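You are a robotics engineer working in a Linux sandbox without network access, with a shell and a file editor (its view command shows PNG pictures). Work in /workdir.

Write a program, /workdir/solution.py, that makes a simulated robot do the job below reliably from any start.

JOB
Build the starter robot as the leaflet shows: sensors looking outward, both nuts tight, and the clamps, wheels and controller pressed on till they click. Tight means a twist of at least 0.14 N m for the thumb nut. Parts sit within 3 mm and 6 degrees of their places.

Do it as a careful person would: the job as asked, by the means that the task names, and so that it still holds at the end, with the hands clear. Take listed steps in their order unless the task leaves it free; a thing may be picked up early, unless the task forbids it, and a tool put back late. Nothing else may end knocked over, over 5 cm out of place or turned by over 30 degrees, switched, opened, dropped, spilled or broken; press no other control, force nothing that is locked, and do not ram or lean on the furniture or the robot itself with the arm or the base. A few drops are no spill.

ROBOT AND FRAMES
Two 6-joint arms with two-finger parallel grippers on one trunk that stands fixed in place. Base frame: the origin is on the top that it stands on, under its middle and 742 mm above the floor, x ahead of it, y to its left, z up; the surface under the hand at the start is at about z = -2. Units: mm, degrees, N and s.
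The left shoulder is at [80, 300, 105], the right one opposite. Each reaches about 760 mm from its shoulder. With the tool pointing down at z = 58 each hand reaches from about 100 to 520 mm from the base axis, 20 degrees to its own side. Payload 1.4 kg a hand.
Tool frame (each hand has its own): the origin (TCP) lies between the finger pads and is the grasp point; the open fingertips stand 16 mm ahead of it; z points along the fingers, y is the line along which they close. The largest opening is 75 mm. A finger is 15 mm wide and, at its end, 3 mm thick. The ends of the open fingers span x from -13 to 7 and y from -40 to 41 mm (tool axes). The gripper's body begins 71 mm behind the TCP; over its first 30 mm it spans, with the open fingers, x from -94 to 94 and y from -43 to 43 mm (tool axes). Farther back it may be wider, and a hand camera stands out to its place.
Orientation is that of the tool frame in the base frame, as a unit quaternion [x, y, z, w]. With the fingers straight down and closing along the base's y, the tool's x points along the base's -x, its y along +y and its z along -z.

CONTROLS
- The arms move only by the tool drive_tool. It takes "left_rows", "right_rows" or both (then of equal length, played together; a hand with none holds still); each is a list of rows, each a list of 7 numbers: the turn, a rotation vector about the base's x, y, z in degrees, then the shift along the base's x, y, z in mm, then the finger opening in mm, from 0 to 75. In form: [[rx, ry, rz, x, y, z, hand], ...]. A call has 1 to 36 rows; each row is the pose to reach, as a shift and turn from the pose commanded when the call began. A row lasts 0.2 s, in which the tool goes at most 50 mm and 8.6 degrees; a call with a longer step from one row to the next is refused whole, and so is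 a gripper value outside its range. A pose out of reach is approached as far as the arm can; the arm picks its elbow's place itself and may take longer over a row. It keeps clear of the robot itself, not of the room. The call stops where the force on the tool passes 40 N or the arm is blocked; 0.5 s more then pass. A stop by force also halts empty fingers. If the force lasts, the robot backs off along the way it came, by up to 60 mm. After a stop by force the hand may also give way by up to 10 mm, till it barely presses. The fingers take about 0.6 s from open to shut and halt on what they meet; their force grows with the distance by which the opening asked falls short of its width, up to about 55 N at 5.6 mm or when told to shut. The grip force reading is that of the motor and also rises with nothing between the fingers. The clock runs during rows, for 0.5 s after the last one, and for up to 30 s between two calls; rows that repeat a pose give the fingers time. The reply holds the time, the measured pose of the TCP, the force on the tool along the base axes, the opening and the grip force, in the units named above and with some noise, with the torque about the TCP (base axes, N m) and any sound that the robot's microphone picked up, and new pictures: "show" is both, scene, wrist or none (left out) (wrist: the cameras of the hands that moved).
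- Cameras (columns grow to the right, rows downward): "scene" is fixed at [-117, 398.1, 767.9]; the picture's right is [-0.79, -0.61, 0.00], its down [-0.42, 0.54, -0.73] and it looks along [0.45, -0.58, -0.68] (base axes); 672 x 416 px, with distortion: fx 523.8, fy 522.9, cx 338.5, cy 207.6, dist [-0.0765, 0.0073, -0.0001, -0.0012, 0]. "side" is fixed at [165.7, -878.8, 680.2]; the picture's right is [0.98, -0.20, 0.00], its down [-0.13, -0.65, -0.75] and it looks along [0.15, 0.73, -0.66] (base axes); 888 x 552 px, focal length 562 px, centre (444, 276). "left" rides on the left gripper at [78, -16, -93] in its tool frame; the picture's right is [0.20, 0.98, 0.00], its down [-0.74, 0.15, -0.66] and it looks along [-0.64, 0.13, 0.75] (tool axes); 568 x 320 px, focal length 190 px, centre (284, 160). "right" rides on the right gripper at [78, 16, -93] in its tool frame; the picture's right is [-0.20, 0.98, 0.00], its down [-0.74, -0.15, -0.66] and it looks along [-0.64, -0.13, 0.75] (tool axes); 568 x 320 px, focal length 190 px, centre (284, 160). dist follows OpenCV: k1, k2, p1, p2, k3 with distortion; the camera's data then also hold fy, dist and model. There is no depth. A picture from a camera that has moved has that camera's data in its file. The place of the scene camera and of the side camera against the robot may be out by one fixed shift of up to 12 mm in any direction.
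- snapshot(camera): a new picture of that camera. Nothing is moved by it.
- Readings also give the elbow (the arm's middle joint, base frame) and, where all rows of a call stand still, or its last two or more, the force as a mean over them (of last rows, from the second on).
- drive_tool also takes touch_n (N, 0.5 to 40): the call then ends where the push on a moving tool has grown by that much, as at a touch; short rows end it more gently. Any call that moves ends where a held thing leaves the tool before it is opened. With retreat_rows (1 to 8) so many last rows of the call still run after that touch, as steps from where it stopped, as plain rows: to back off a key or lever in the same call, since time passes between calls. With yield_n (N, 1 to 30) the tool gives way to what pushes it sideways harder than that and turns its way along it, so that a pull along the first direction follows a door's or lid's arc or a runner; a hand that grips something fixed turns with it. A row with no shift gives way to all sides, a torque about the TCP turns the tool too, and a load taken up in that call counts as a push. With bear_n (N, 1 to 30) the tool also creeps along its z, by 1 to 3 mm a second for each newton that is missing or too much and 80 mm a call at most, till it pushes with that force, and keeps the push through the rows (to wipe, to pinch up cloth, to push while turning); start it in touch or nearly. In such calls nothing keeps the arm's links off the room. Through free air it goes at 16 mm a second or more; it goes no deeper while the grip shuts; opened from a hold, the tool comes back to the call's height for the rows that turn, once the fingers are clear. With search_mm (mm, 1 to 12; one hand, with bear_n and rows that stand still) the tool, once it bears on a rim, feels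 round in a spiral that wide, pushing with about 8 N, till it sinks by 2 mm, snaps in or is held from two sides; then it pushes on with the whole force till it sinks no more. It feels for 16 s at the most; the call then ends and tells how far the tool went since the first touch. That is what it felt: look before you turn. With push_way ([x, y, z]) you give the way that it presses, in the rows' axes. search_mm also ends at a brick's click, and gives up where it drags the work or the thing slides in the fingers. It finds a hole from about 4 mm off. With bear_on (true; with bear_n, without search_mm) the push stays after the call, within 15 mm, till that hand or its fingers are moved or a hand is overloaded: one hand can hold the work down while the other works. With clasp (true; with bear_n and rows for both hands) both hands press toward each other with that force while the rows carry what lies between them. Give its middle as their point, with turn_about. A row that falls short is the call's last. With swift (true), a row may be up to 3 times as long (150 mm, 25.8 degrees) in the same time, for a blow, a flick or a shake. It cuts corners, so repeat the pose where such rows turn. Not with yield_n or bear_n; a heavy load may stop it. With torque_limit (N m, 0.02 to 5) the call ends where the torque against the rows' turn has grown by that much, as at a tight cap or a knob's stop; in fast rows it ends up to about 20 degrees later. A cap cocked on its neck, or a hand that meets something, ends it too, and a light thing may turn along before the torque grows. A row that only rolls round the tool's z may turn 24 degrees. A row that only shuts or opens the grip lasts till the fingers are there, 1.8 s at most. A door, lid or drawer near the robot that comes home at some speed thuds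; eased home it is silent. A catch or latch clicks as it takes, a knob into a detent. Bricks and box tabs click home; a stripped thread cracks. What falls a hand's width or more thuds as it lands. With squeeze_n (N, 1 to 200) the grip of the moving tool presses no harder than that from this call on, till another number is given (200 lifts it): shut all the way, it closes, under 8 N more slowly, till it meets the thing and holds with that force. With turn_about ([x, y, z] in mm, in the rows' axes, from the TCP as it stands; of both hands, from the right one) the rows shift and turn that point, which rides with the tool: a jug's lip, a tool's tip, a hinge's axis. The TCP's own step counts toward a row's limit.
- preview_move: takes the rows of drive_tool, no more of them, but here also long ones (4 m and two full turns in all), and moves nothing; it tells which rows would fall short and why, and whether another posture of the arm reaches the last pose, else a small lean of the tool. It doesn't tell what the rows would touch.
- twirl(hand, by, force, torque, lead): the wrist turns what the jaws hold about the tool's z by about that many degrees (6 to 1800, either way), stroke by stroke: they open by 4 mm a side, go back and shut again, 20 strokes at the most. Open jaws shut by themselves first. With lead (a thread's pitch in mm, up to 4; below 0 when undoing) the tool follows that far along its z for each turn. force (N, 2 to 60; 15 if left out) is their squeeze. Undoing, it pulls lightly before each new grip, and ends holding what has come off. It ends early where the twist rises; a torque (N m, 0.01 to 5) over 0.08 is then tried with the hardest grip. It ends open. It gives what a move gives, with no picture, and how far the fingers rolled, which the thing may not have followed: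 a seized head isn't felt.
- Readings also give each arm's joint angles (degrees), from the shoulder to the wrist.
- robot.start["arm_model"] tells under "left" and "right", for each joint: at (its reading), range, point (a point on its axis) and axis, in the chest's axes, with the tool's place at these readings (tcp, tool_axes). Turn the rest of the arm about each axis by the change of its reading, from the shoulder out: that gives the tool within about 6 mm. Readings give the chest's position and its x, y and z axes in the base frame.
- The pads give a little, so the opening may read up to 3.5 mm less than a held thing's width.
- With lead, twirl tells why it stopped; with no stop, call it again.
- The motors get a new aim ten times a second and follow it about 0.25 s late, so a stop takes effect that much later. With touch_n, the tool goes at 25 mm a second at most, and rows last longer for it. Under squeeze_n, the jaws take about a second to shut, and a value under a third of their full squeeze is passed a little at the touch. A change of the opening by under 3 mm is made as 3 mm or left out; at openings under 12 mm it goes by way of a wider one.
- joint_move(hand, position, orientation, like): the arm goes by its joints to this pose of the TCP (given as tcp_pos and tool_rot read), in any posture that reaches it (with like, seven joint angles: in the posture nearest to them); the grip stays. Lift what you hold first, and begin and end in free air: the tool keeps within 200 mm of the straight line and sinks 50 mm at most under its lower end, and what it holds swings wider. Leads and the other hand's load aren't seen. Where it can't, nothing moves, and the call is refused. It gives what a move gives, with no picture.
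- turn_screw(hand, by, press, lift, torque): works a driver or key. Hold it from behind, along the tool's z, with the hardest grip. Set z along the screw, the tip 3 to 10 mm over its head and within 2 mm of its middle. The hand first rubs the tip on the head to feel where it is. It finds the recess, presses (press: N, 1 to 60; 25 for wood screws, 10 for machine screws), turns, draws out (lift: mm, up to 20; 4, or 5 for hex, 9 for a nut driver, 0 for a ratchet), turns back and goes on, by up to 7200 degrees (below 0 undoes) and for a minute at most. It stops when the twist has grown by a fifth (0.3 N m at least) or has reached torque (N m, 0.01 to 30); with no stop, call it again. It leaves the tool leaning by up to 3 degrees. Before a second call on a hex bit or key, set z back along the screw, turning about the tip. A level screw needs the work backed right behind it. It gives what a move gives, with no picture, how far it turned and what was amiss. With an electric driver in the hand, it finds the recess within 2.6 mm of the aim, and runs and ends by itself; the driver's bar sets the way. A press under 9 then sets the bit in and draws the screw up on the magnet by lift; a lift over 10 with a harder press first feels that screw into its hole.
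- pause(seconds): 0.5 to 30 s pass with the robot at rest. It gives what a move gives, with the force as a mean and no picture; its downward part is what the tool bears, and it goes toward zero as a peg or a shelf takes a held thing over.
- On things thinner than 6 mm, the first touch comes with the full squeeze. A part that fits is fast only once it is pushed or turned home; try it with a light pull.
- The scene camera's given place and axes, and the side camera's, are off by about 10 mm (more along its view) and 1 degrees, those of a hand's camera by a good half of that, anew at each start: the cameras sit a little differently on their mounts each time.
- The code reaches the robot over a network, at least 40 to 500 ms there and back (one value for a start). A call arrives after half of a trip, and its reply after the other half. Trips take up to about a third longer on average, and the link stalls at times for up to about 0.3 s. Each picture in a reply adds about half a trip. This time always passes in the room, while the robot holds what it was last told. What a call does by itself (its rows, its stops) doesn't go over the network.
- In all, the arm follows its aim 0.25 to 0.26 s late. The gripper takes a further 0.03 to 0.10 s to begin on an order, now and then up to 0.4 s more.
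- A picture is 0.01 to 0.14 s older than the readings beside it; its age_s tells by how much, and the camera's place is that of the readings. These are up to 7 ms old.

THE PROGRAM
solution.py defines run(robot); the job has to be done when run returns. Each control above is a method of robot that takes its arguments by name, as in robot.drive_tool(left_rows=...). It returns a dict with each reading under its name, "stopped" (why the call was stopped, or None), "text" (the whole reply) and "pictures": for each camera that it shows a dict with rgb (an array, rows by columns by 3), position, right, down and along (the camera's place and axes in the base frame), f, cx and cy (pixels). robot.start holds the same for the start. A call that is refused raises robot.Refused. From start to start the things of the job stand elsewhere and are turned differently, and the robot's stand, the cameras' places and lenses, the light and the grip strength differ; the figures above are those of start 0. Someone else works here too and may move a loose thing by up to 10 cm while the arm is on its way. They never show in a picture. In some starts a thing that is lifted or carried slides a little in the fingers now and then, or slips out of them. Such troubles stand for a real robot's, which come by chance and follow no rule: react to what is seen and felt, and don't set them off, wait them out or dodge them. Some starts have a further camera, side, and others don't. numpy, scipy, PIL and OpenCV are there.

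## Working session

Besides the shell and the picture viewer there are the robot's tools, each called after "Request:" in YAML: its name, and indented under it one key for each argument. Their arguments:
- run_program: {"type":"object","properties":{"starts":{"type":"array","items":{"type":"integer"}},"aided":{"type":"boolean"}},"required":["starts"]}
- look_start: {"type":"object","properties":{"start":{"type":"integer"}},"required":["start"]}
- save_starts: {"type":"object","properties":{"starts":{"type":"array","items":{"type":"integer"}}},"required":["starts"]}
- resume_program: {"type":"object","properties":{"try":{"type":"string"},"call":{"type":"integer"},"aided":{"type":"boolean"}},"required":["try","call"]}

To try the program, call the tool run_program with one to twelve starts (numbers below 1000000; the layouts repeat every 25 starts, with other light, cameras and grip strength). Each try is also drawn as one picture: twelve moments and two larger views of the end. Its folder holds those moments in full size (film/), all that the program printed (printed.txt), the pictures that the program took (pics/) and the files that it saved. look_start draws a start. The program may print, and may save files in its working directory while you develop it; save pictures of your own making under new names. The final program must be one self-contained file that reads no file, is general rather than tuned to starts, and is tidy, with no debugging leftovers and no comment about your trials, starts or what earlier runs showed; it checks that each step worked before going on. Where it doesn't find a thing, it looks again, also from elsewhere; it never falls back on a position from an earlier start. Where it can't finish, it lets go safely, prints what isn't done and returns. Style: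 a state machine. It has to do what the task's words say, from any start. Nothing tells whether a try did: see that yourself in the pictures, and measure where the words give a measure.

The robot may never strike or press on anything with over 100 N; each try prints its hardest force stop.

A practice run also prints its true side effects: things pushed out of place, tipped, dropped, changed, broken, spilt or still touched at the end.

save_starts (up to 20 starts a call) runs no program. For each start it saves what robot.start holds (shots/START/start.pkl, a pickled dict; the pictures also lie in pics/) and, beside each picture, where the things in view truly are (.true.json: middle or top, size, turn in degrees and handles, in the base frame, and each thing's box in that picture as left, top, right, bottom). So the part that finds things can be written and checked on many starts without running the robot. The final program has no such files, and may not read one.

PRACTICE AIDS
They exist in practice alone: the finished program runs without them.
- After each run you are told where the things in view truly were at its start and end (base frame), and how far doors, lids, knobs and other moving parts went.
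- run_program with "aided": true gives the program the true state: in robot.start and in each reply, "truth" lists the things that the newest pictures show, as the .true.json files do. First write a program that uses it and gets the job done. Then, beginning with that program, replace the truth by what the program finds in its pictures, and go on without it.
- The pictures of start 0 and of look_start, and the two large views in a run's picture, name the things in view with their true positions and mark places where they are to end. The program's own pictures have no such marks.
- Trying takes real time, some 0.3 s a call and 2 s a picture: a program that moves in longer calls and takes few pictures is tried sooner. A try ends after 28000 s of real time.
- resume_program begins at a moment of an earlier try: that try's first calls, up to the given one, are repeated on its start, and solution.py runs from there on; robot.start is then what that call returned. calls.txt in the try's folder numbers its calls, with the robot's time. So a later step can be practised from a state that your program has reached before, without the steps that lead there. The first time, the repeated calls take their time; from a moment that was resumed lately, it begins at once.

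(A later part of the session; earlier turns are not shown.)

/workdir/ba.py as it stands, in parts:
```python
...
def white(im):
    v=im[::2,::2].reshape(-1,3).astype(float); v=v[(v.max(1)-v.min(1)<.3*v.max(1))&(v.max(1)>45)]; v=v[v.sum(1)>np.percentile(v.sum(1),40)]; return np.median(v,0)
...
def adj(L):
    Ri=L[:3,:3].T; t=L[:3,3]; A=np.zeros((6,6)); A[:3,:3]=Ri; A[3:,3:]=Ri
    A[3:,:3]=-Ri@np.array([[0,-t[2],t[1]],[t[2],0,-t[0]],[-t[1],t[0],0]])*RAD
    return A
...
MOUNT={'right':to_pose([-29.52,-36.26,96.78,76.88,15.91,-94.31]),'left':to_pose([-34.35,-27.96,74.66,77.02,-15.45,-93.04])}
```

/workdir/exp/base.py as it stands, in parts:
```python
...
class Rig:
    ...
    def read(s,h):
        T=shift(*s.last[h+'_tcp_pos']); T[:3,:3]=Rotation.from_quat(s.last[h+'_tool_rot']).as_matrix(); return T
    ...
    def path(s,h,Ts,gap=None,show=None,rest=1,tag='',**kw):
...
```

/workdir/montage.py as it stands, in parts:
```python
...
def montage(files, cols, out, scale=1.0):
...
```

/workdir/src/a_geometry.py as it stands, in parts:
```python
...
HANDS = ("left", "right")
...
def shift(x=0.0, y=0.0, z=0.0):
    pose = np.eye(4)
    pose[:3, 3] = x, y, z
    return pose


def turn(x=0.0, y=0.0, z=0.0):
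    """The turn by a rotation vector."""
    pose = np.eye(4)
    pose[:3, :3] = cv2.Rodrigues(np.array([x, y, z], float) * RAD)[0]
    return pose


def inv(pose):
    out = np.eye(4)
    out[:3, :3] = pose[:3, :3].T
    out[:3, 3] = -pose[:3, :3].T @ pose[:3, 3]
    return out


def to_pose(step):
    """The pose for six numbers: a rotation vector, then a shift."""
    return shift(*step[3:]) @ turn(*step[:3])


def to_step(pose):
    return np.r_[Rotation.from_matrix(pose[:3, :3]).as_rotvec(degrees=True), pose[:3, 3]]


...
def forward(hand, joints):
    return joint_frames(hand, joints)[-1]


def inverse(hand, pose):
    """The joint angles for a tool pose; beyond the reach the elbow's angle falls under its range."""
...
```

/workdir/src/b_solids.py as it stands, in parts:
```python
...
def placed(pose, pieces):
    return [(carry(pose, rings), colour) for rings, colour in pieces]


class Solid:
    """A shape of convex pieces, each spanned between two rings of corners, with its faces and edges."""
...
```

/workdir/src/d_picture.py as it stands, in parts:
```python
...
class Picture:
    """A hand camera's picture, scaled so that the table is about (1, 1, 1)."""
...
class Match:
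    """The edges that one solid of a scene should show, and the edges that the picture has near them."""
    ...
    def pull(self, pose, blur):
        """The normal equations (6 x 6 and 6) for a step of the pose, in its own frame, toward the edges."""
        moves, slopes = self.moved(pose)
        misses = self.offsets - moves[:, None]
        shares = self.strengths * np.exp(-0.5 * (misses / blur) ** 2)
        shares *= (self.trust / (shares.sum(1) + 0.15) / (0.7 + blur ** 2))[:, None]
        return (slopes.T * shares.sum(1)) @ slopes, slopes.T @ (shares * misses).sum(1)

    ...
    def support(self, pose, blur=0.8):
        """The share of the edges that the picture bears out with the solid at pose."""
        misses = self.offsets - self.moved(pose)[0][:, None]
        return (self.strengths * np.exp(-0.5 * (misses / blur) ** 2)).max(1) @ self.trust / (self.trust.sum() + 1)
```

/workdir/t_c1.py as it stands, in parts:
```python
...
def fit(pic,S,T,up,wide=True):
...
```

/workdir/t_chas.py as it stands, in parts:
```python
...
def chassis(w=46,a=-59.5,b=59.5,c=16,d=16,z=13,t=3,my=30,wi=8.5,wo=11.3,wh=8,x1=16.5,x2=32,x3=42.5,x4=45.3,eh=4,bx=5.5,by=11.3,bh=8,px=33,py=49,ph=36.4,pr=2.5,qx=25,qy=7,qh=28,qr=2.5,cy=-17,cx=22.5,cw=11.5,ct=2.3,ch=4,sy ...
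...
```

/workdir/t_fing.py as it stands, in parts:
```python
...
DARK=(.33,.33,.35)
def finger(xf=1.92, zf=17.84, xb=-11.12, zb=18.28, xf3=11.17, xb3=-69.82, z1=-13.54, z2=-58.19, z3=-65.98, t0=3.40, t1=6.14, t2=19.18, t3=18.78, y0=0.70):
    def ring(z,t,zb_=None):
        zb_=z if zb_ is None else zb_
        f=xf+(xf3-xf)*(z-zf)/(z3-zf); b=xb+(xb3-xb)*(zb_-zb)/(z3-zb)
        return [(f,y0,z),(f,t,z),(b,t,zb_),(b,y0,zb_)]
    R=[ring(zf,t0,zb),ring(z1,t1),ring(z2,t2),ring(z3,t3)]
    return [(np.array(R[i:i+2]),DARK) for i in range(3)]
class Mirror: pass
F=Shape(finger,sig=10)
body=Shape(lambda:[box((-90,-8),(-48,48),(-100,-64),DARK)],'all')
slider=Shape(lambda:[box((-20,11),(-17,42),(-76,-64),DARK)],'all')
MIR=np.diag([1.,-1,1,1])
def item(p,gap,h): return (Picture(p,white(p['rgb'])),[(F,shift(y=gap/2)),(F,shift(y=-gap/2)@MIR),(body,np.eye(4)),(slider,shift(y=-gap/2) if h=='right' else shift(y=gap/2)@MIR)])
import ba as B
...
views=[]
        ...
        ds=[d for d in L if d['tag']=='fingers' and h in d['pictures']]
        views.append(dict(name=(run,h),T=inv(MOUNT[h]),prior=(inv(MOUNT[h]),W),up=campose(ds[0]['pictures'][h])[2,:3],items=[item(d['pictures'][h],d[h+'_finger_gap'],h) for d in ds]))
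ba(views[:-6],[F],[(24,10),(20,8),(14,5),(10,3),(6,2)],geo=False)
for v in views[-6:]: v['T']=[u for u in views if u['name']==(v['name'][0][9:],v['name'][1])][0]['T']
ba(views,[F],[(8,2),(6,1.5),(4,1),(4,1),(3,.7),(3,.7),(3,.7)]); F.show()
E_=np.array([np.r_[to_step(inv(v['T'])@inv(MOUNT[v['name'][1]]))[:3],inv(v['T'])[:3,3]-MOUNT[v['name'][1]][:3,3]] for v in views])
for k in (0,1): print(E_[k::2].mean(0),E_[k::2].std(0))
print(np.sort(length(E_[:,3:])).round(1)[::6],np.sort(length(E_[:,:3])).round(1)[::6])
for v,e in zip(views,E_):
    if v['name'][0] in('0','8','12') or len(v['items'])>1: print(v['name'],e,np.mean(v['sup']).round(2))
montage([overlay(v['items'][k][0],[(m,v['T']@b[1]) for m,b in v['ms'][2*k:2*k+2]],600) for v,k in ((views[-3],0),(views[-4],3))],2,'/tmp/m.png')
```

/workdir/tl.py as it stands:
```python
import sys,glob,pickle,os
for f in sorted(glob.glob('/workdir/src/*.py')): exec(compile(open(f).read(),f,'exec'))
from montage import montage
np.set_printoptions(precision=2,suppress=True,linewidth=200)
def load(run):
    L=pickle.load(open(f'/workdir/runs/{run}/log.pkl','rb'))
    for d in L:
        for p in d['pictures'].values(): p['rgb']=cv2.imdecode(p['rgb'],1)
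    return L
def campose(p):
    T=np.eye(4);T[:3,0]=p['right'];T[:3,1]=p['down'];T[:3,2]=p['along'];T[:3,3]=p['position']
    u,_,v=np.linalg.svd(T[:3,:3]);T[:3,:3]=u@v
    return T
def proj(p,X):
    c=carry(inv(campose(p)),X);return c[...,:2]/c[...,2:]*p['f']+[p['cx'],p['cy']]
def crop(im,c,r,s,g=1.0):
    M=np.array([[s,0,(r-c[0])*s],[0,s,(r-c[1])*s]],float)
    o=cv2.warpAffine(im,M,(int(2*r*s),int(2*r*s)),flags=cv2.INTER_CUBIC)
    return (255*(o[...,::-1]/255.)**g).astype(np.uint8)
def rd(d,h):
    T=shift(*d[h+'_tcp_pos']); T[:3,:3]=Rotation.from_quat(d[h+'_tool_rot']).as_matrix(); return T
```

View /tmp/m.png

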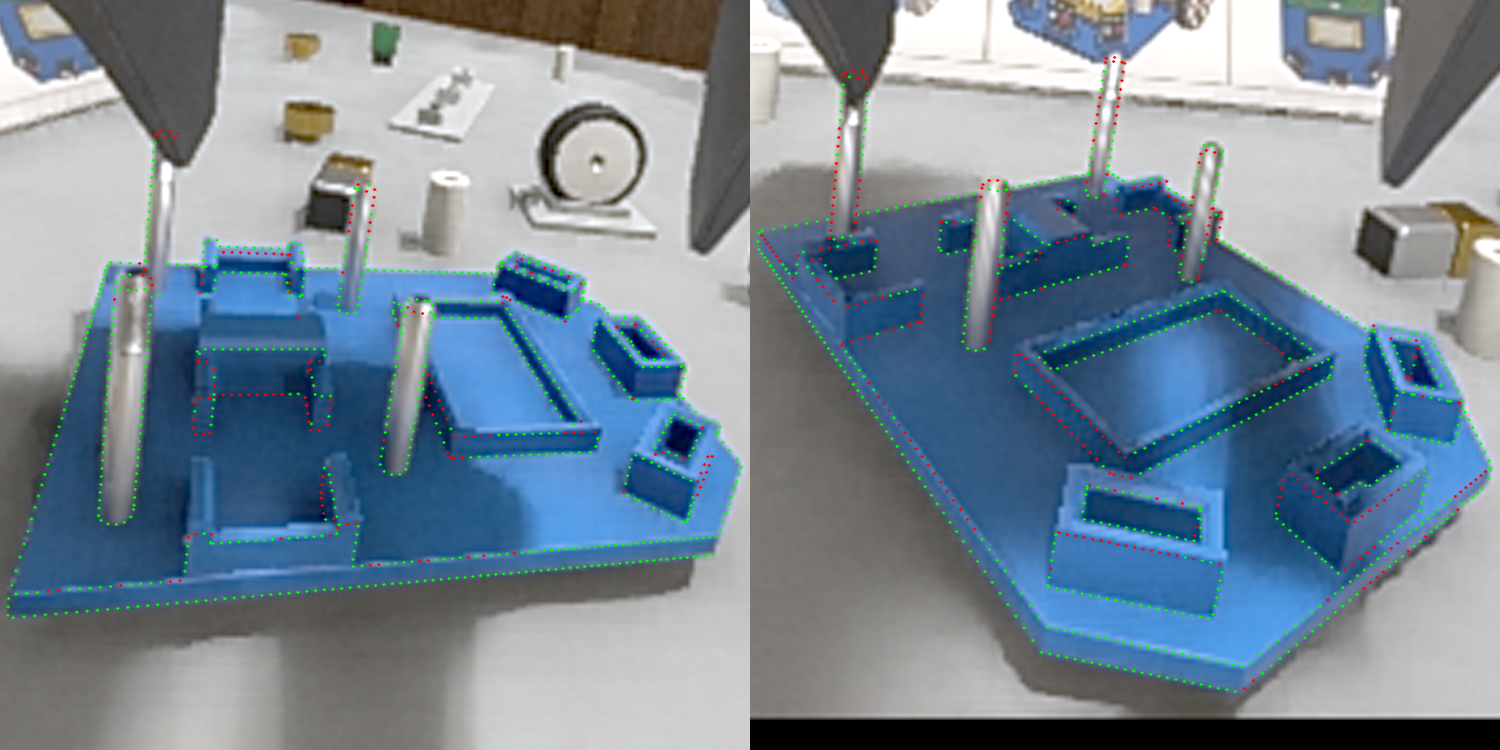

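```bash
cd /workdir && cat montage.py; python3 -c "
from tl import *
for r in ['008_start8','008_start12','009_start0','012_start8']:
    L=load(r)
    from collections import Counter
    print(r,Counter(d['tag'] for d in L if d['pictures']))
L=load('008_start8')
for t in L[0]['truth']: print(t)
print(L[3]['text'])
"
```

```text
import sys, cv2, numpy as np
def montage(files, cols, out, scale=1.0):
    ims=[cv2.imread(f) if isinstance(f,str) else f for f in files]
    ims=[cv2.resize(i,None,fx=scale,fy=scale,interpolation=cv2.INTER_CUBIC if scale>1 else cv2.INTER_AREA) for i in ims]
    h=max(i.shape[0] for i in ims); w=max(i.shape[1] for i in ims)
    rows=(len(ims)+cols-1)//cols
    M=np.zeros((rows*h,cols*w,3),np.uint8)
    for k,i in enumerate(ims):
        M[(k//cols)*h:(k//cols)*h+i.shape[0],(k%cols)*w:(k%cols)*w+i.shape[1]]=i
    cv2.imwrite(out,M)
if __name__=='__main__':
    montage(sys.argv[4:],int(sys.argv[2]),sys.argv[1],float(sys.argv[3]))
008_start8 Counter({'fingers': 12, 'wall sensor': 10, 'robot chassis': 10, 'square motor': 10, 'motor clamp': 10, 'drive wheel': 10, 'spacer': 10, 'deck board': 10, 'thumb nut': 10, 'yellow battery': 10, 'start': 1})
008_start12 Counter({'fingers': 12, 'wall sensor': 10, 'robot chassis': 10, 'spacer': 10, 'deck board': 10, 'square motor': 10, 'thumb nut': 10, 'yellow battery': 10, 'motor clamp': 10, 'drive wheel': 10, 'start': 1})
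009_start0 Counter({'leaf': 10, 'controller': 8, 'start': 1})
012_start8 Counter({'robot chassis': 10, 'grip': 6, 'deck board': 6, 'drive wheel': 6, 'wall sensor': 6, 'thumb nut': 4, 'start': 1})
{'name': 'robot chassis', 'centre': [294.0, 136.0, 20.0], 'size': [92.0, 119.0, 49.0], 'yaw': -70.0, 'tilt': 0, 'foot_top_z': [-5.0, 44.0]}
{'name': 'square motor', 'centre': [323.0, 251.0, 3.0], 'size': [16.0, 16.0, 51.0], 'yaw': 122.0, 'tilt': 90, 'foot_top_z': [-5.0, 11.0]}
{'name': 'square motor', 'centre': [327.0, 24.0, 3.0], 'size': [16.0, 16.0, 51.0], 'yaw': 90.0, 'tilt': 90, 'foot_top_z': [-5.0, 11.0]}
{'name': 'spacer', 'centre': [433.0, 205.0, 7.0], 'size': [12.0, 12.0, 24.0], 'yaw': 178.0, 'tilt': 0, 'foot_top_z': [-5.0, 19.0]}
{'name': 'spacer', 'centre': [292.0, 44.0, 7.0], 'size': [12.0, 12.0, 24.0], 'yaw': -46.0, 'tilt': 0, 'foot_top_z': [-5.0, 19.0]}
{'name': 'spacer', 'centre': [112.0, 150.0, 7.0], 'size': [12.0, 12.0, 24.0], 'yaw': 34.0, 'tilt': 0, 'foot_top_z': [-5.0, 19.0]}
{'name': 'spacer', 'centre': [231.0, -297.0, 7.0], 'size': [12.0, 12.0, 24.0], 'yaw': -31.0, 'tilt': 0, 'foot_top_z': [-5.0, 19.0]}
{'name': 'deck board', 'centre': [403.0, 392.0, 12.0], 'size': [84.0, 56.0, 10.0], 'yaw': -81.0, 'tilt': 0, 'foot_top_z': [7.0, 17.0]}
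{'name': 'yellow battery', 'centre': [243.0, 293.0, 3.0], 'size': [44.0, 22.0, 15.0], 'yaw': 134.0, 'tilt': 0, 'foot_top_z': [-5.0, 10.0]}
{'name': 'wall sensor', 'centre': [140.0, -64.0, 9.0], 'size': [18.0, 14.0, 28.0], 'yaw': -148.0, 'tilt': 0, 'foot_top_z': [-5.0, 23.0]}
{'name': 'wall sensor', 'centre': [185.0, 40.0, 9.0], 'size': [18.0, 14.0, 28.0], 'yaw': -169.0, 'tilt': 0, 'foot_top_z': [-5.0, 23.0]}
{'name': 'wall sensor', 'centre': [354.0, -236.0, 9.0], 'size': [18.0, 14.0, 28.0], 'yaw': 10.0, 'tilt': 0, 'foot_top_z': [-5.0, 23.0]}
{'name': 'motor clamp', 'centre': [374.0, 497.0, 2.0], 'size': [14.0, 23.0, 19.0], 'yaw': -141.0, 'tilt': 90, 'foot_top_z': [-5.0, 9.0]}
{'name': 'drive wheel', 'centre': [313.0, 367.0, 19.0], 'size': [40.0, 40.0, 12.0], 'yaw': -89.0, 'tilt': 90, 'foot_top_z': [-1.0, 39.0]}
{'name': 'thumb nut', 'centre': [356.0, -43.0, 3.0], 'size': [22.0, 22.0, 15.0], 'yaw': 20.0, 'tilt': 0, 'foot_top_z': [-5.0, 10.0]}
{'name': 'motor clamp', 'centre': [387.0, 238.0, 2.0], 'size': [14.0, 23.0, 19.0], 'yaw': -178.0, 'tilt': 90, 'foot_top_z': [-5.0, 9.0]}
clock: 3.7
left_tcp_pos: [329.9, 374.6, 118.0]
left_tool_rot: [-0.001, 1.0, 0.001, -0.003]
left_force: [1.8, -1.1, 0.9]
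left_torque: [0.02, 0.0, 0.0]
left_finger_gap: 75.0
left_gripper_force: 0.2
left_joint angles: [-13.3, 11.3, 0.0, 93.8, 75.2, 90.1, -13.2]
left_elbow: [130.0, 317.1, 364.0]
right_tcp_pos: [380.6, -299.2, 119.3]
right_tool_rot: [0.001, 1.0, 0.0, -0.003]
right_force: [0.4, 0.7, -1.0]
right_torque: [-0.02, 0.01, -0.02]
right_finger_gap: 75.0
right_gripper_force: 0.0
right_joint angles: [0.1, 20.8, 0.0, 81.2, 78.4, 90.0, 0.2]
right_elbow: [174.1, -300.0, 352.0]
left joints allow a turn about the tool's z of: [110.0, -140.0]
chest position: [0.0, -0.1, 104.8]
chest axes: [[1.0, 0.0, 0.0], [0.0, 1.0, 0.0], [0.0, 0.0, 1.0]]
```

```bash
cd /workdir && cat > t_v.py <<'E'
from tl import *
L=load('008_start8')
ds=[d for d in L if d['tag']=='fingers']
out=[]
for d in (ds[6],ds[9],ds[11]):
    for h,p in d['pictures'].items():
        print(h,d[h+'_finger_gap'])
        im=p['rgb'][130:320,190:390]
        out.append(cv2.resize((255*(im[...,::-1]/255.)**.55).astype(np.uint8),None,fx=3,fy=3,interpolation=cv2.INTER_CUBIC))
montage(out,3,'/tmp/m.png')
E
python3 t_v.py
```

```text
right 75.0
right 30.0
right 0.0
```

View /tmp/m.png

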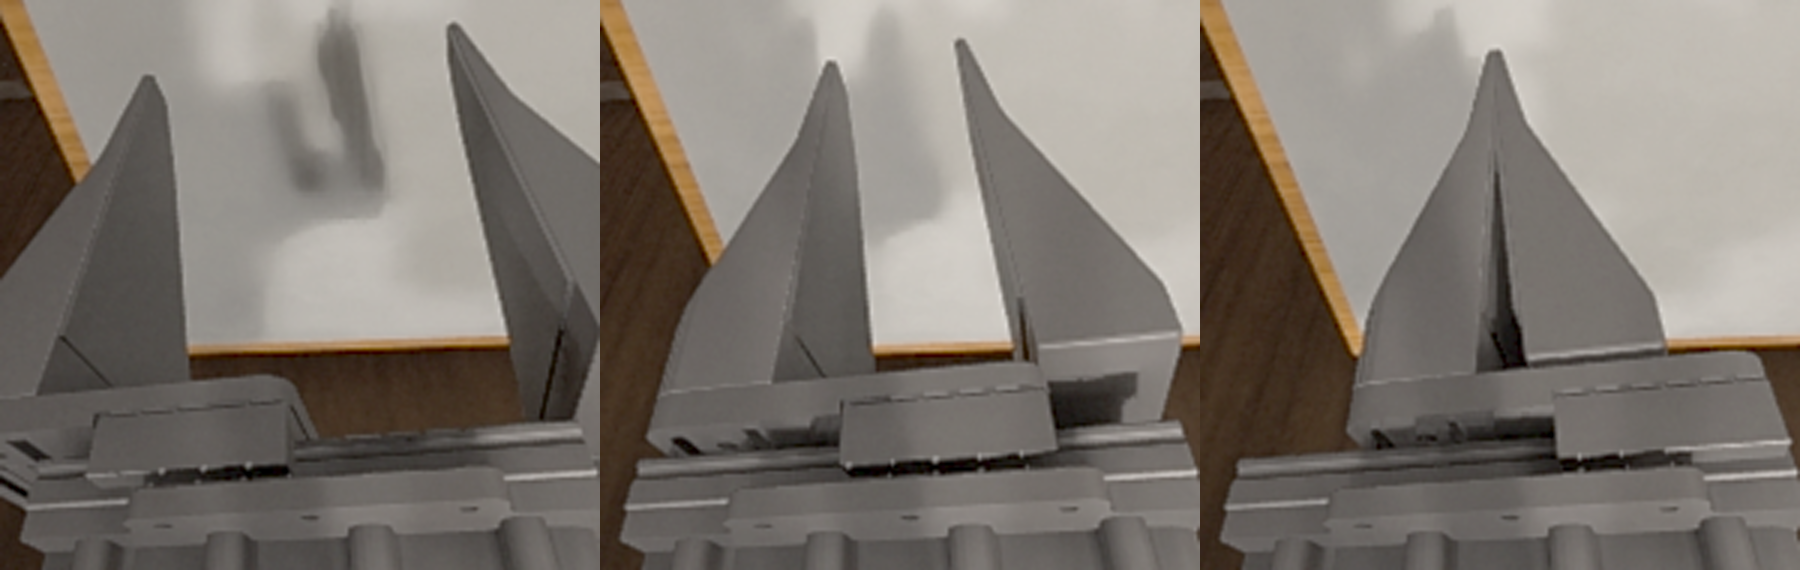

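```bash
cd /workdir && python3 - <<'E'
s=open('t_fing.py').read()
a=s.index('def finger'); b=s.index('class Mirror')
s=s[:a]+'''def finger(xf=3, zf=16.5, xb=-10, zb=16.5, xf3=11.17, xb3=-69.82, z1=-13.54, z2=-58.19, z3=-65.98, t0=2.0, t1=6.14, t2=19.18, t3=18.78, y0=0.0,y1=.7,y3=3,f1=0,b1=0,k1=0,k2=0):
    def ring(z,y,t,zb_=None,df=0,db=0,k=0):
        zb_=z if zb_ is None else zb_
        f=xf+(xf3-xf)*(z-zf)/(z3-zf)+df; b=xb+(xb3-xb)*(zb_-zb)/(z3-zb)+db
        return [(f,y,z),(f,t,z),(b,t+k,zb_),(b,y,zb_)]
    R=[ring(zf,y0,t0,zb),ring(z1,y1,t1,None,f1,b1,k1),ring(z2,y1+(y3-y1)*(z2-z1)/(z3-z1),t2,k=k2),ring(z3,y3,t3,k=k2)]
    return [(np.array(R[i:i+2]),DARK) for i in range(3)]
'''+s[b:]
s=s.replace("((views[-3],0),(views[-4],3))],2","((views[-3],0),(views[-3],3),(views[-4],5))],3")
open('t_fing.py','w').write(s)
E
time python3 t_fing.py
```

```text
finger xf=4.54, zf=14.59, xb=-7.46, zb=14.14, xf3=5.42, xb3=-78.82, z1=-12.03, z2=-54.86, z3=-62.13, t0=2.55, t1=7.14, t2=24.32, t3=24.34, y0=-0.23, y1=0.55, y3=4.53, f1=-0.06, b1=1.68, k1=-1.58, k2=0.40
[ 0.11 -0.08  0.13 -0.54 -0.37  0.3 ] [0.43 0.39 0.48 5.25 3.83 4.83]
[-0.1   0.16 -0.05  0.66  0.07 -0.45] [0.39 0.36 0.29 5.66 3.14 4.98]
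[ 1.1  2.3  3.   3.5  4.2  4.5  5.   5.5  6.   6.6  7.2  8.   8.3  8.9  9.2  9.9 10.7 11.3 12.3 13.5] [0.2 0.3 0.3 0.4 0.4 0.4 0.5 0.5 0.6 0.6 0.6 0.7 0.7 0.7 0.8 0.8 0.9 0.9 1.  1.2]
('0', 'left') [-0.37 -0.1   0.48 -2.41 -5.25  0.03] 0.47
('0', 'right') [ 0.06 -0.16 -0.25 -1.02 -0.02  1.95] 0.79
('12', 'left') [ 0.28 -0.54  0.64 -2.76  3.58 -0.36] 0.6
('12', 'right') [ 0.3   0.89 -0.21 -7.29 -1.59  7.65] 0.52
('8', 'left') [-0.65  0.1   0.52 -9.91 -0.99  9.83] 0.73
('8', 'right') [-0.06  0.35  0.29 12.09 -1.18 -5.77] 0.6
('008_start0', 'left') [-0.62  0.14  0.11 -3.1  -6.26 -0.03] 0.54
('008_start0', 'right') [-0.04 -0.07 -0.39 -1.08 -0.39  1.82] 0.45
('008_start8', 'left') [-0.52  0.02  0.72 -9.84 -0.45  9.93] 0.5
('008_start8', 'right') [ 0.06  0.53  0.45 11.55 -0.64 -5.8 ] 0.68
('008_start12', 'left') [ 0.47 -0.38  0.86 -3.07  4.17 -0.45] 0.37
('008_start12', 'right') [ 0.45  0.98  0.02 -7.58 -1.02  7.71] 0.5
real	0m16.683s
user	0m16.671s
sys	0m0.212s
```

View /tmp/m.png

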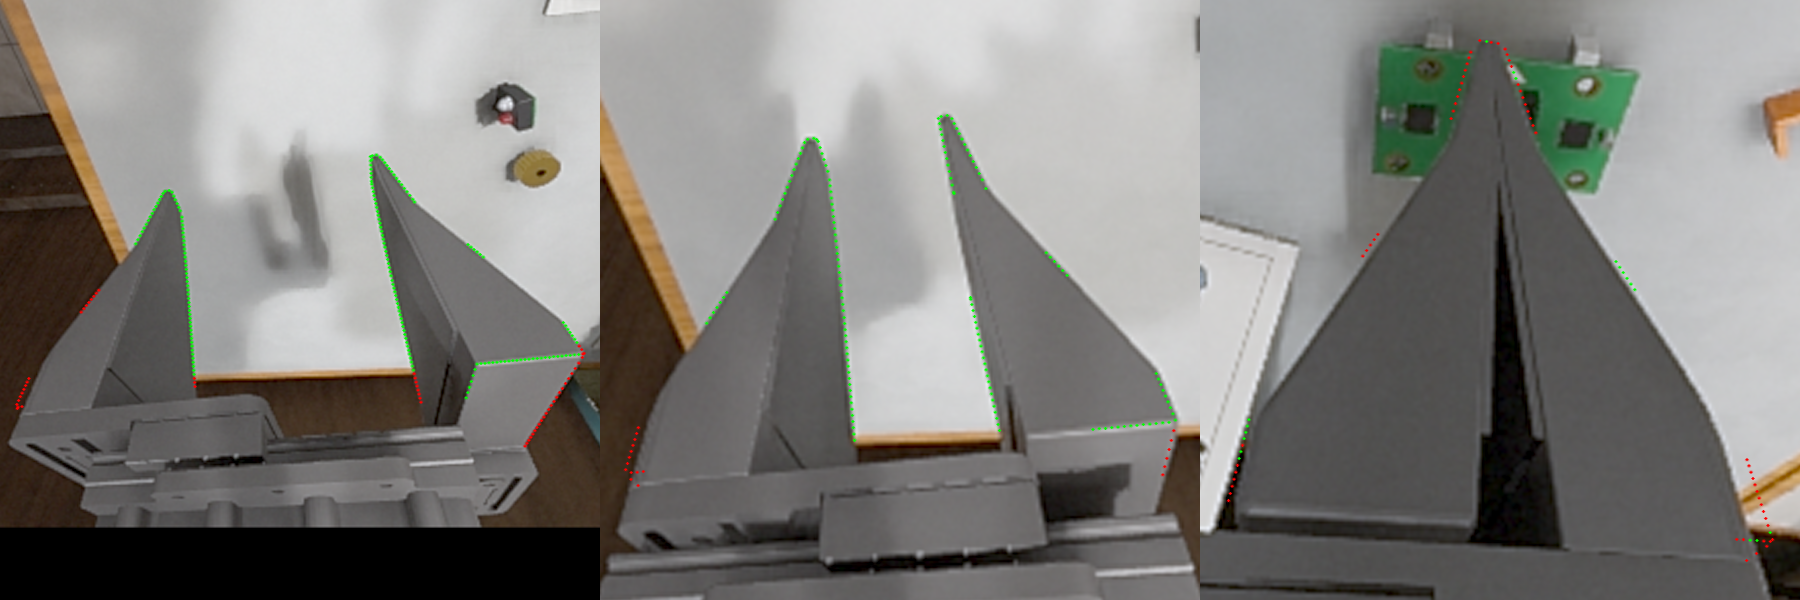

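```bash
cd /workdir && python3 - <<'E'
s=open('t_fing.py').read()
a=s.index('def finger'); b=s.index('class Mirror')
s=s[:a]+'''def finger(xf=4, zf=15.5, xb=-8, xf3=8, xb3=-72, z1=-12.5, z2=-56, z3=-64, t0=2.5, t1=6.8, t2=22, t3=22, y0=0.0,y1=.6,y3=4,cf=0,cb=0):
    def ring(z,y,t):
        f=xf+(xf3-xf)*(z-zf)/(z3-zf); b=xb+(xb3-xb)*(z-zf)/(z3-zf)
        return [(f+cf*y/20,y,z),(f+cf*t/20,t,z),(b+cb*t/20,t,z),(b+cb*y/20,y,z)]
    R=[ring(zf,y0,t0),ring(z1,y1,t1),ring(z2,y1+(y3-y1)*(z2-z1)/(z3-z1),t2),ring(z3,y3,t3)]
    return [(np.array(R[i:i+2]),DARK) for i in range(3)]
'''+s[b:]
s=s.replace("[(8,2),(6,1.5),(4,1),(4,1),(3,.7),(3,.7),(3,.7)]","[(8,3),(8,2),(8,2),(6,1.5),(6,1.5),(4,1),(4,1),(4,1),(3,.7),(3,.7),(3,.7),(3,.5),(3,.5)]")
open('t_fing.py','w').write(s)
E
time python3 t_fing.py
```

```text
finger xf=4.74, zf=14.84, xb=-7.34, xf3=6.22, xb3=-69.15, z1=-12.15, z2=-54.27, z3=-61.98, t0=2.72, t1=7.29, t2=24.71, t3=24.64, y0=-0.11, y1=0.59, y3=4.64, cf=-0.83, cb=-42.81
[ 0.16  0.08  0.14 -0.78 -0.12  0.38] [0.36 0.34 0.44 5.34 4.03 5.25]
[-0.11  0.18 -0.02  0.73  0.05 -0.34] [0.41 0.38 0.28 5.87 3.08 5.4 ]
[ 1.   2.2  2.9  3.6  4.   4.9  5.2  5.8  6.3  6.7  7.5  8.2  8.8  9.3  9.6 10.5 11.  11.9 12.7 13.9] [0.1 0.3 0.3 0.4 0.4 0.5 0.5 0.5 0.5 0.6 0.6 0.6 0.7 0.7 0.7 0.8 0.8 0.9 1.  1.1]
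('0', 'left') [-0.39 -0.06  0.39 -2.28 -5.5   0.13] 0.54
('0', 'right') [ 0.06 -0.19 -0.23 -0.69  0.05  2.08] 0.8
('12', 'left') [ 0.32 -0.46  0.72 -2.56  3.72 -0.4 ] 0.64
('12', 'right') [ 0.32  0.88 -0.2  -6.94 -1.5   7.8 ] 0.5
('8', 'left') [-0.59  0.12  0.49 -9.69 -0.99  9.89] 0.76
('8', 'right') [-0.03  0.36  0.35 12.38 -0.96 -5.69] 0.6
('008_start0', 'left') [-0.44  0.02  0.32 -2.48 -5.69  0.03] 0.55
('008_start0', 'right') [-0.01 -0.05 -0.38 -0.8  -0.28  1.8 ] 0.41
('008_start8', 'left') [-0.56  0.03  0.66 -9.61 -0.63  9.99] 0.55
('008_start8', 'right') [-0.01  0.44  0.35 12.15 -0.91 -5.7 ] 0.65
('008_start12', 'left') [ 0.48 -0.43  0.85 -2.61  4.15 -0.35] 0.42
('008_start12', 'right') [ 0.41  0.9  -0.14 -7.05 -1.29  7.83] 0.49
real	0m24.079s
user	0m24.094s
sys	0m0.192s
```

```bash
cd /workdir && sed -i 's/F=Shape(finger,sig=10)/F=Shape(finger,("cb",),sig=10)/' t_fing.py && python3 t_fing.py
```

```text
finger xf=4.83, zf=14.79, xb=-6.73, xf3=6.55, xb3=-77.43, z1=-12.18, z2=-54.27, z3=-62.00, t0=2.65, t1=7.15, t2=24.49, t3=24.35, y0=-0.22, y1=0.78, y3=4.33, cf=-0.98, cb=0.00
[ 0.25  0.1   0.24 -0.85  0.21  0.51] [0.37 0.34 0.46 5.34 3.96 5.24]
[-0.17  0.22 -0.11  0.62 -0.22 -0.26] [0.44 0.39 0.3  5.86 3.06 5.36]
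[ 1.3  2.3  2.8  3.5  4.1  4.9  5.3  5.7  6.2  6.7  7.6  8.2  8.6  9.3  9.6 10.5 10.9 11.8 12.6 14. ] [0.  0.3 0.4 0.4 0.5 0.5 0.5 0.6 0.6 0.6 0.7 0.7 0.8 0.8 0.8 0.9 0.9 1.  1.  1.2]
('0', 'left') [-0.28 -0.01  0.55 -2.35 -5.01  0.2 ] 0.53
('0', 'right') [-0.04 -0.16 -0.35 -0.78 -0.32  2.19] 0.79
('12', 'left') [ 0.4  -0.45  0.82 -2.62  4.06 -0.26] 0.64
('12', 'right') [ 0.25  0.94 -0.32 -7.05 -1.82  7.87] 0.49
('8', 'left') [-0.49  0.14  0.59 -9.75 -0.67 10.01] 0.74
('8', 'right') [-0.11  0.42  0.22 12.22 -1.38 -5.6 ] 0.59
('008_start0', 'left') [-0.38  0.11  0.34 -2.72 -5.55  0.11] 0.55
('008_start0', 'right') [-0.07 -0.02 -0.46 -0.96 -0.55  1.98] 0.41
('008_start8', 'left') [-0.45  0.08  0.81 -9.69 -0.23 10.05] 0.55
('008_start8', 'right') [-0.07  0.49  0.28 11.91 -1.15 -5.57] 0.66
('008_start12', 'left') [ 0.57 -0.4   0.97 -2.72  4.51 -0.22] 0.42
('008_start12', 'right') [ 0.38  0.99 -0.2  -7.27 -1.45  7.88] 0.49
```

View /tmp/m.png

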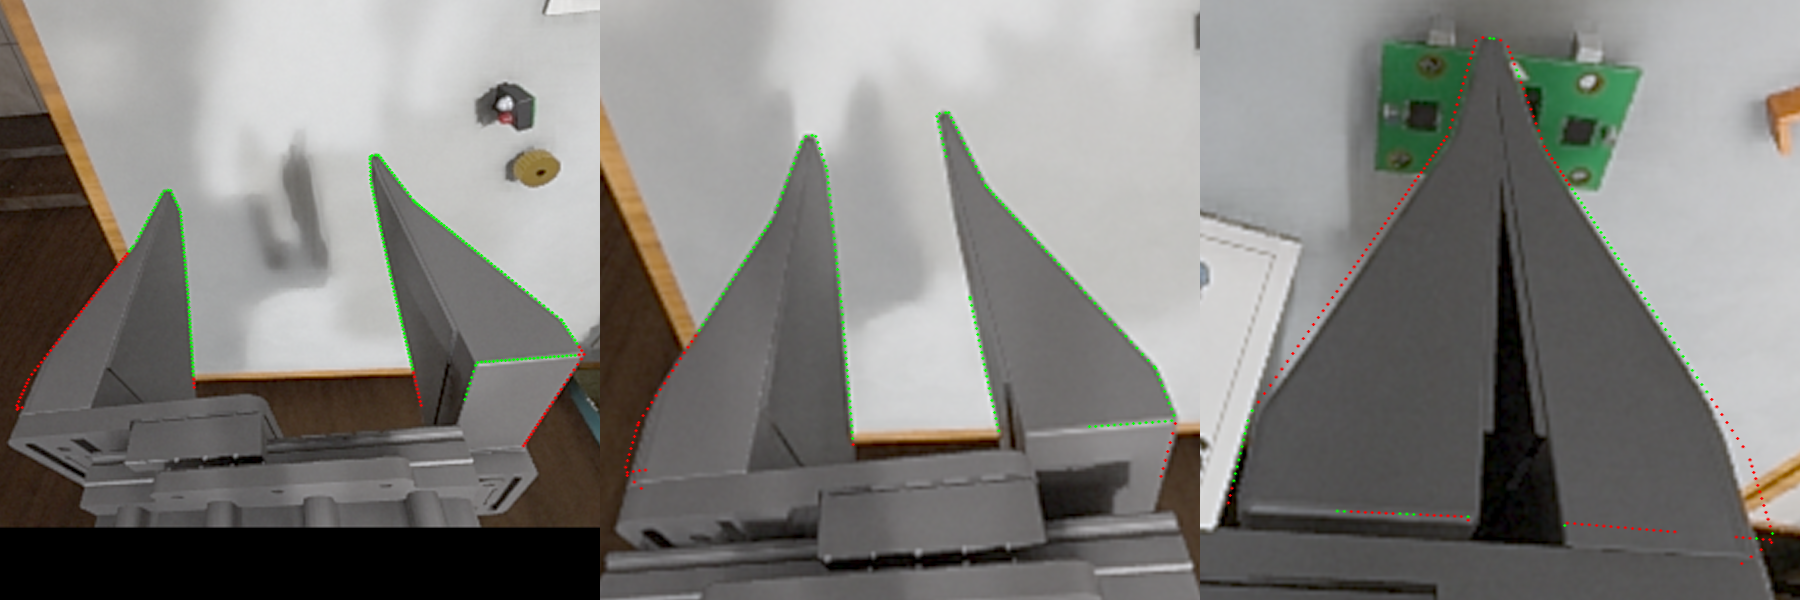

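```bash
cd /workdir && python3 - <<'E'
s=open('t_fing.py').read()
s=s.replace("for d in ds]))","for d in ds[:5]],ds=ds))").replace("(views[-4],5)","(views[-4],4)").replace("box((-20,11),(-17,42),(-76,-64),DARK)","box((-20,11),(-17,42),(-76,-56),DARK)")
s=s.replace("shift(y=-gap/2) if h=='right' else shift(y=gap/2)@MIR","shift(y=-gap/2-12) if h=='right' else shift(y=gap/2+12)@MIR")
s+='''
for v in views[-6:]:
    h=v['name'][1]; o=[]
    for d in v['ds']:
        pic,bodies=item(d['pictures'][h],d[h+'_finger_gap'],h)
        scene=[(b[0].solid,v['T']@b[1]) for b in bodies]; r=[d[h+'_finger_gap']]
        for i in (0,1):
            m=Match(pic,scene,i,v['up'],5); y=0
            for bl in (2,2,1,1,.6,.6,.6):
                H,g=m.pull(scene[i][1]@shift(y=y),bl); y+=g[4]/H[4,4]
            r.append(round(float(y),2))
        o.append(r)
    print(v['name'],o)
'''
open('t_fing.py','w').write(s)
E
python3 t_fing.py
```

```text
finger xf=4.60, zf=15.09, xb=-6.63, xf3=5.94, xb3=-78.15, z1=-11.76, z2=-54.00, z3=-61.77, t0=2.84, t1=7.40, t2=24.92, t3=24.84, y0=-0.12, y1=0.86, y3=4.70, cf=-0.83, cb=0.00
[ 0.19  0.1   0.22 -0.73  0.05  0.45] [0.37 0.33 0.45 5.49 4.07 5.29]
[-0.13  0.23 -0.08  0.66  0.01 -0.39] [0.43 0.38 0.3  5.75 3.08 5.17]
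[ 1.1  2.3  2.9  3.6  4.5  5.   5.3  5.7  6.4  7.   7.6  8.2  8.6  9.3  9.6 10.6 10.7 11.9 12.8 13.8] [0.1 0.3 0.4 0.4 0.4 0.5 0.5 0.5 0.6 0.6 0.6 0.7 0.7 0.8 0.8 0.8 0.9 1.  1.  1.2]
('0', 'left') [-0.34 -0.01  0.5  -2.29 -5.3   0.16] 0.58
('0', 'right') [ 0.01 -0.17 -0.33 -0.68 -0.15  2.15] 0.83
('12', 'left') [ 0.37 -0.43  0.82 -2.58  3.94 -0.34] 0.68
('12', 'right') [ 0.3   0.95 -0.3  -7.02 -1.65  7.85] 0.54
('8', 'left') [-0.55  0.15  0.57 -9.73 -0.84 10.  ] 0.82
('8', 'right') [-0.05  0.41  0.29 12.36 -1.08 -5.66] 0.66
('008_start0', 'left') [-0.47  0.09  0.3  -2.57 -5.85  0.06] 0.65
('008_start0', 'right') [ 0.03  0.02 -0.38 -0.88 -0.18  1.84] 0.48
('008_start8', 'left') [-0.59  0.1   0.56 -9.73 -0.92 10.06] 0.69
('008_start8', 'right') [-0.01  0.43  0.33 12.21 -0.89 -5.64] 0.76
('008_start12', 'left') [ 0.43 -0.36  0.79 -2.71  3.93 -0.33] 0.53
('008_start12', 'right') [ 0.45  0.96 -0.09 -7.14 -1.1   7.88] 0.6
('008_start0', 'left') [[75.0, -0.08, -0.01], [60.1, -0.09, -0.06], [45.0, -0.02, 0.01], [30.0, -0.01, -0.07], [15.0, -0.06, 0.0], [0.0, -1.07, -0.93]]
('008_start0', 'right') [[75.0, -0.01, -0.08], [60.1, -0.03, -0.1], [45.0, 0.04, 0.0], [30.0, -0.02, 0.01], [15.0, -0.01, 0.05], [0.0, -1.15, -0.99]]
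('008_start8', 'left') [[75.0, -0.06, -0.01], [60.0, -0.05, -0.01], [45.0, -0.02, -0.02], [30.0, -0.01, 0.01], [15.0, -0.0, -0.03], [0.0, -0.99, -0.98]]
('008_start8', 'right') [[75.0, -0.02, -0.07], [60.0, -0.02, -0.05], [45.0, -0.0, -0.04], [30.0, 0.02, -0.01], [15.0, -0.04, 0.03], [0.0, -0.99, -1.04]]
('008_start12', 'left') [[75.0, 0.1, 0.06], [60.0, 0.06, -0.04], [45.0, 0.04, 0.0], [30.1, -0.02, -0.02], [15.0, 0.08, 0.07], [0.0, -0.99, -0.93]]
('008_start12', 'right') [[75.0, 0.01, 0.06], [60.0, 0.02, 0.05], [45.0, 0.05, 0.06], [30.1, 0.01, -0.0], [15.0, -0.03, 0.04], [0.0, -0.96, -1.16]]
```

```bash
cd /workdir
cat > fing.py <<'E'
from ba import *
DARK=(.33,.33,.35)
def finger(xf=4.60, zf=15.09, xb=-6.63, xf3=5.94, xb3=-78.15, z1=-11.76, z2=-54.00, z3=-61.77, t0=2.84, t1=7.40, t2=24.92, t3=24.84, y0=-0.12, y1=0.86, y3=4.70, cf=-0.83):
    def ring(z,y,t):
        f=xf+(xf3-xf)*(z-zf)/(z3-zf); b=xb+(xb3-xb)*(z-zf)/(z3-zf)
        return [(f+cf*y/20,y,z),(f+cf*t/20,t,z),(b,t,z),(b,y,z)]
    R=[ring(zf,y0,t0),ring(z1,y1,t1),ring(z2,y1+(y3-y1)*(z2-z1)/(z3-z1),t2),ring(z3,y3,t3)]
    return [(np.array(R[i:i+2]),DARK) for i in range(3)]
MIR=np.diag([1.,-1,1,1])
def gripper(h,gap):
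    s=-1 if h=='right' else 1
    return Solid(placed(shift(y=gap/2),finger())+placed(shift(y=-gap/2)@MIR,finger())),Solid([box((-90,-8),(-48,48),(-100,-64),DARK),box((-20,11),(s*(gap/2+29),s*(gap/2-30)),(-76,-56),DARK)])
def fit_mount(h,ds):
    T=inv(MOUNT[h]); W=np.array([1/.4**2]*3+[1/3.**2]*2+[1/7**2])
    I=[(Picture(d['pictures'][h],white(d['pictures'][h]['rgb'])),gripper(h,d[h+'_finger_gap']),campose(d['pictures'][h])[2,:3]) for d in ds]
    for reach,blur in [(24,10),(20,8),(14,5),(10,3),(6,2),(4,1),(3,.6)]:
        ms=[Match(pic,[(g,T) for g in G],0,up,reach) for pic,G,up in I]
        for it in range(4):
            A=adj(inv(T)); e=to_step(inv(MOUNT[h])@inv(T)); H=(A.T*W)@A; g=A.T@(W*e)
            for m in ms:
                a,b=m.pull(T,blur); H=H+a/len(ms); g=g+b/len(ms)
            T=T@to_pose(np.linalg.solve(H,g))
    return inv(T)
def mounts(run,L):
    f=f'/workdir/runs/{run}/mounts.pkl'
    if not os.path.exists(f):
        M={}
        for h in HANDS:
            ds=[d for d in L if h in d['pictures'] and d.get(h+'_finger_gap',0)>20]; M[h]=fit_mount(h,ds[::len(ds)//8+1])
        pickle.dump(M,open(f,'wb'))
    return pickle.load(open(f,'rb'))
E
cat > t_arm.py <<'E'
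from fing import *
from t_c1 import fit
from t_chas import chassis
P=dict(a=-58.59, b=60.47, c=16.07,d=16.07, t=3.6,z=13.4, my=28.57, wi=8.32, wo=11.22, wh=6.77, x1=16.36, x2=31.70, x3=42.62, x4=45.63, eh=5.13, bx=5.75, by=11.06, bh=9.28, px=33.12, py=49.59, ph=36.04, pr=2.39,qx=26.15, qy=7.48, qh=29.32, qr=2.24, cy=-16.63, cx=22.59, cw=11.56, ct=2.27, ch=4.26, sy=-51.75, tx=32.11,ty=-41.62, sx=7.23, sw=2.73, st=2.64, sh=7.69)
S=Solid(placed(shift(y=-.94),chassis(**P)))
for run in ('008_start8','012_start8','008_start12'):
    L=load(run); t=L[0]['truth'][0]; M=mounts(run,L)
    W=shift(*t['centre'][:2],t['foot_top_z'][0])@turn(z=t['yaw'])
    for d in L:
        if d['tag']=='robot chassis':
            for h,p in d['pictures'].items():
                pic=Picture(p,white(p['rgb'])); R=campose(p)@inv(MOUNT[h]); q=inverse(h,R)
                C=forward(h,q+[0,0,0,0,0,{'8':-5.5,'2':2.7}[run[-1]]*-1])@M[h]
                T,m=fit(pic,S,inv(C)@W,C[2,:3])
                X=W@inv(T)@inv(M[h])
                print(run,h,round(m.support(T),2),q.round(0),inverse(h,X)-q,X[:3,3]-R[:3,3])
print({k:v for k,v in p.items() if k!='rgb'})
E
python3 t_arm.py
```

```text
008_start8 left 0.56 [-62.   9. 112.  65. -21.  72.] [ 0.64 -1.11  1.28 -0.46 -1.01 -5.61] [-0.88  9.98  1.48]
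008_start8 left 0.57 [-35.   4. 110.  68.  12. 100.] [ 0.88 -0.9   0.88 -0.18 -0.83 -5.5 ] [-2.06 10.39  0.49]
008_start8 left 0.3 [-35.   2. 113.  58.   9.  49.] [-0.11 -2.33  2.53 -1.35 -1.46 -4.04] [-5.85  6.17 -0.47]
008_start8 left 0.59 [-48.  26.  88.  79.  -9.  34.] [ 0.28 -0.9   1.32 -0.63 -1.31 -6.33] [-3.21  5.01  0.59]
008_start8 left 0.6 [-35.  25.  87.  77.  -0.  -0.] [ 0.17 -0.96  1.18 -0.5  -1.21 -6.07] [-2.44  1.39  0.37]
008_start8 left 0.61 [-35.   1. 114.  54.  -0.  -0.] [ 0.22 -1.23  1.22 -0.12 -1.2  -5.92] [-3.97  2.76  0.06]
008_start8 left 0.6 [-35.   1. 113.  58.  -9. -49.] [-0.08 -0.66  0.6   0.4  -1.29 -6.2 ] [-0.17  0.83  0.13]
008_start8 left 0.56 [-22.  26.  88.  78.   9. -34.] [ 0.13 -1.06  0.87 -0.43 -1.24 -6.16] [1.02 0.03 0.87]
008_start8 left 0.57 [ -8.   9. 113.  65.  21. -72.] [ 0.12 -0.64 -0.06  0.4  -1.15 -5.97] [3.82 1.72 1.16]
008_start8 left 0.57 [ -35.    4.  110.   68.  -12. -100.] [-0.08 -0.42  0.32  0.36 -1.13 -6.52] [3.92 2.24 0.51]
012_start8 left 0.26 [-15.  -2. 121.  57.  38.  83.] [ 0.85  0.63 -0.35  2.19 -0.1   1.05] [-4.4   5.53 -1.55]
012_start8 left 0.28 [-15.  -4. 113.  67.  38.  83.] [-3.77 -1.19 -0.38  0.26 -4.65 -5.43] [-8.39 -2.34  1.84]
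012_start8 left 0.31 [-20. -18. 136.  36.  28.  44.] [-0.22 -0.34 -0.26  1.44 -1.4  -2.88] [-4.65  3.24 -0.08]
012_start8 left 0.41 [-20. -20. 127.  46.  28.  44.] [-2.13  2.03 -2.93  2.63 -4.06 -6.64] [-2.27 -0.85  1.9 ]
012_start8 left 0.51 [-35. -28. 144.  27.  -0.  -0.] [ 0.21 -1.04  1.03  0.1  -1.13 -5.51] [-3.54  2.48 -2.35]
012_start8 left 0.36 [-35. -29. 134.  37.  -0.   0.] [ 1.78 -2.45  2.44 -1.07  1.5  -2.84] [-3.87  4.28 -3.4 ]
012_start8 left 0.45 [-50. -19. 136.  36. -28. -44.] [ 0.15 -0.71  0.98  0.11 -1.11 -5.65] [-0.35  2.24 -1.68]
012_start8 left 0.55 [-50. -20. 127.  47. -28. -44.] [-0.23 -1.07  1.27  0.08 -1.43 -5.95] [-1.35  2.05 -1.72]
012_start8 left 0.52 [-55.  -2. 121.  57. -38. -84.] [-0.04 -0.19  0.5   0.36 -1.16 -6.25] [2.71 0.95 0.02]
012_start8 left 0.59 [-55.  -4. 112.  67. -38. -83.] [-0.41 -0.2   0.81  0.58 -1.52 -6.95] [ 1.55  1.39 -1.01]
008_start12 left 0.48 [-61.  17. 103.  65. -21.  76.] [ 0.68  1.36 -1.82  2.3  -1.11  2.57] [6.27 2.63 3.04]
008_start12 left 0.47 [-38.  13. 100.  69.  11. 100.] [ 0.45  1.25 -1.71  2.17 -0.86  2.77] [3.4  3.4  0.84]
008_start12 left 0.48 [-38.  11. 103.  58.   9.  49.] [ 0.39  0.69 -0.96  1.89 -0.82  2.66] [1.95 5.91 0.6 ]
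008_start12 left 0.47 [-49.  35.  75.  83.  -9.  36.] [ 0.41  1.01 -1.71  1.95 -1.1   2.34] [5.35 4.34 3.27]
008_start12 left 0.54 [-38.  35.  72.  81.   0.   0.] [-0.17  0.99 -1.71  1.95 -1.28  2.05] [1.87 3.95 2.39]
008_start12 left 0.53 [-38.  10. 105.  53.  -0.   0.] [ 0.18  0.47 -0.54  1.51 -0.78  2.55] [ 0.07  6.53 -0.11]
008_start12 left 0.55 [-38.  10. 104.  58.  -9. -49.] [-0.17  0.48 -0.68  1.59 -1.23  1.92] [-1.47  5.8   0.32]
008_start12 left 0.54 [-27.  35.  74.  83.   9. -35.] [-0.54  0.74 -1.75  1.82 -1.53  1.61] [-0.3   2.53  2.45]
008_start12 left 0.53 [-15.  17. 103.  65.  21. -75.] [-0.77  1.02 -1.96  2.09 -1.49  1.47] [-1.34  0.18  0.74]
008_start12 left 0.49 [ -38.   13.  100.   69.  -12. -100.] [-0.24  1.26 -1.71  2.02 -1.26  1.72] [-0.35  3.04  0.54]
{'position': array([283.5,  -0.3, 149.2]), 'right': array([-0.96,  0.28, -0.05]), 'down': array([0.14, 0.59, 0.79]), 'along': array([ 0.25,  0.75, -0.61]), 'f': 190.1, 'cx': 284.0, 'cy': 160.0, 'age_s': 0.049}
```

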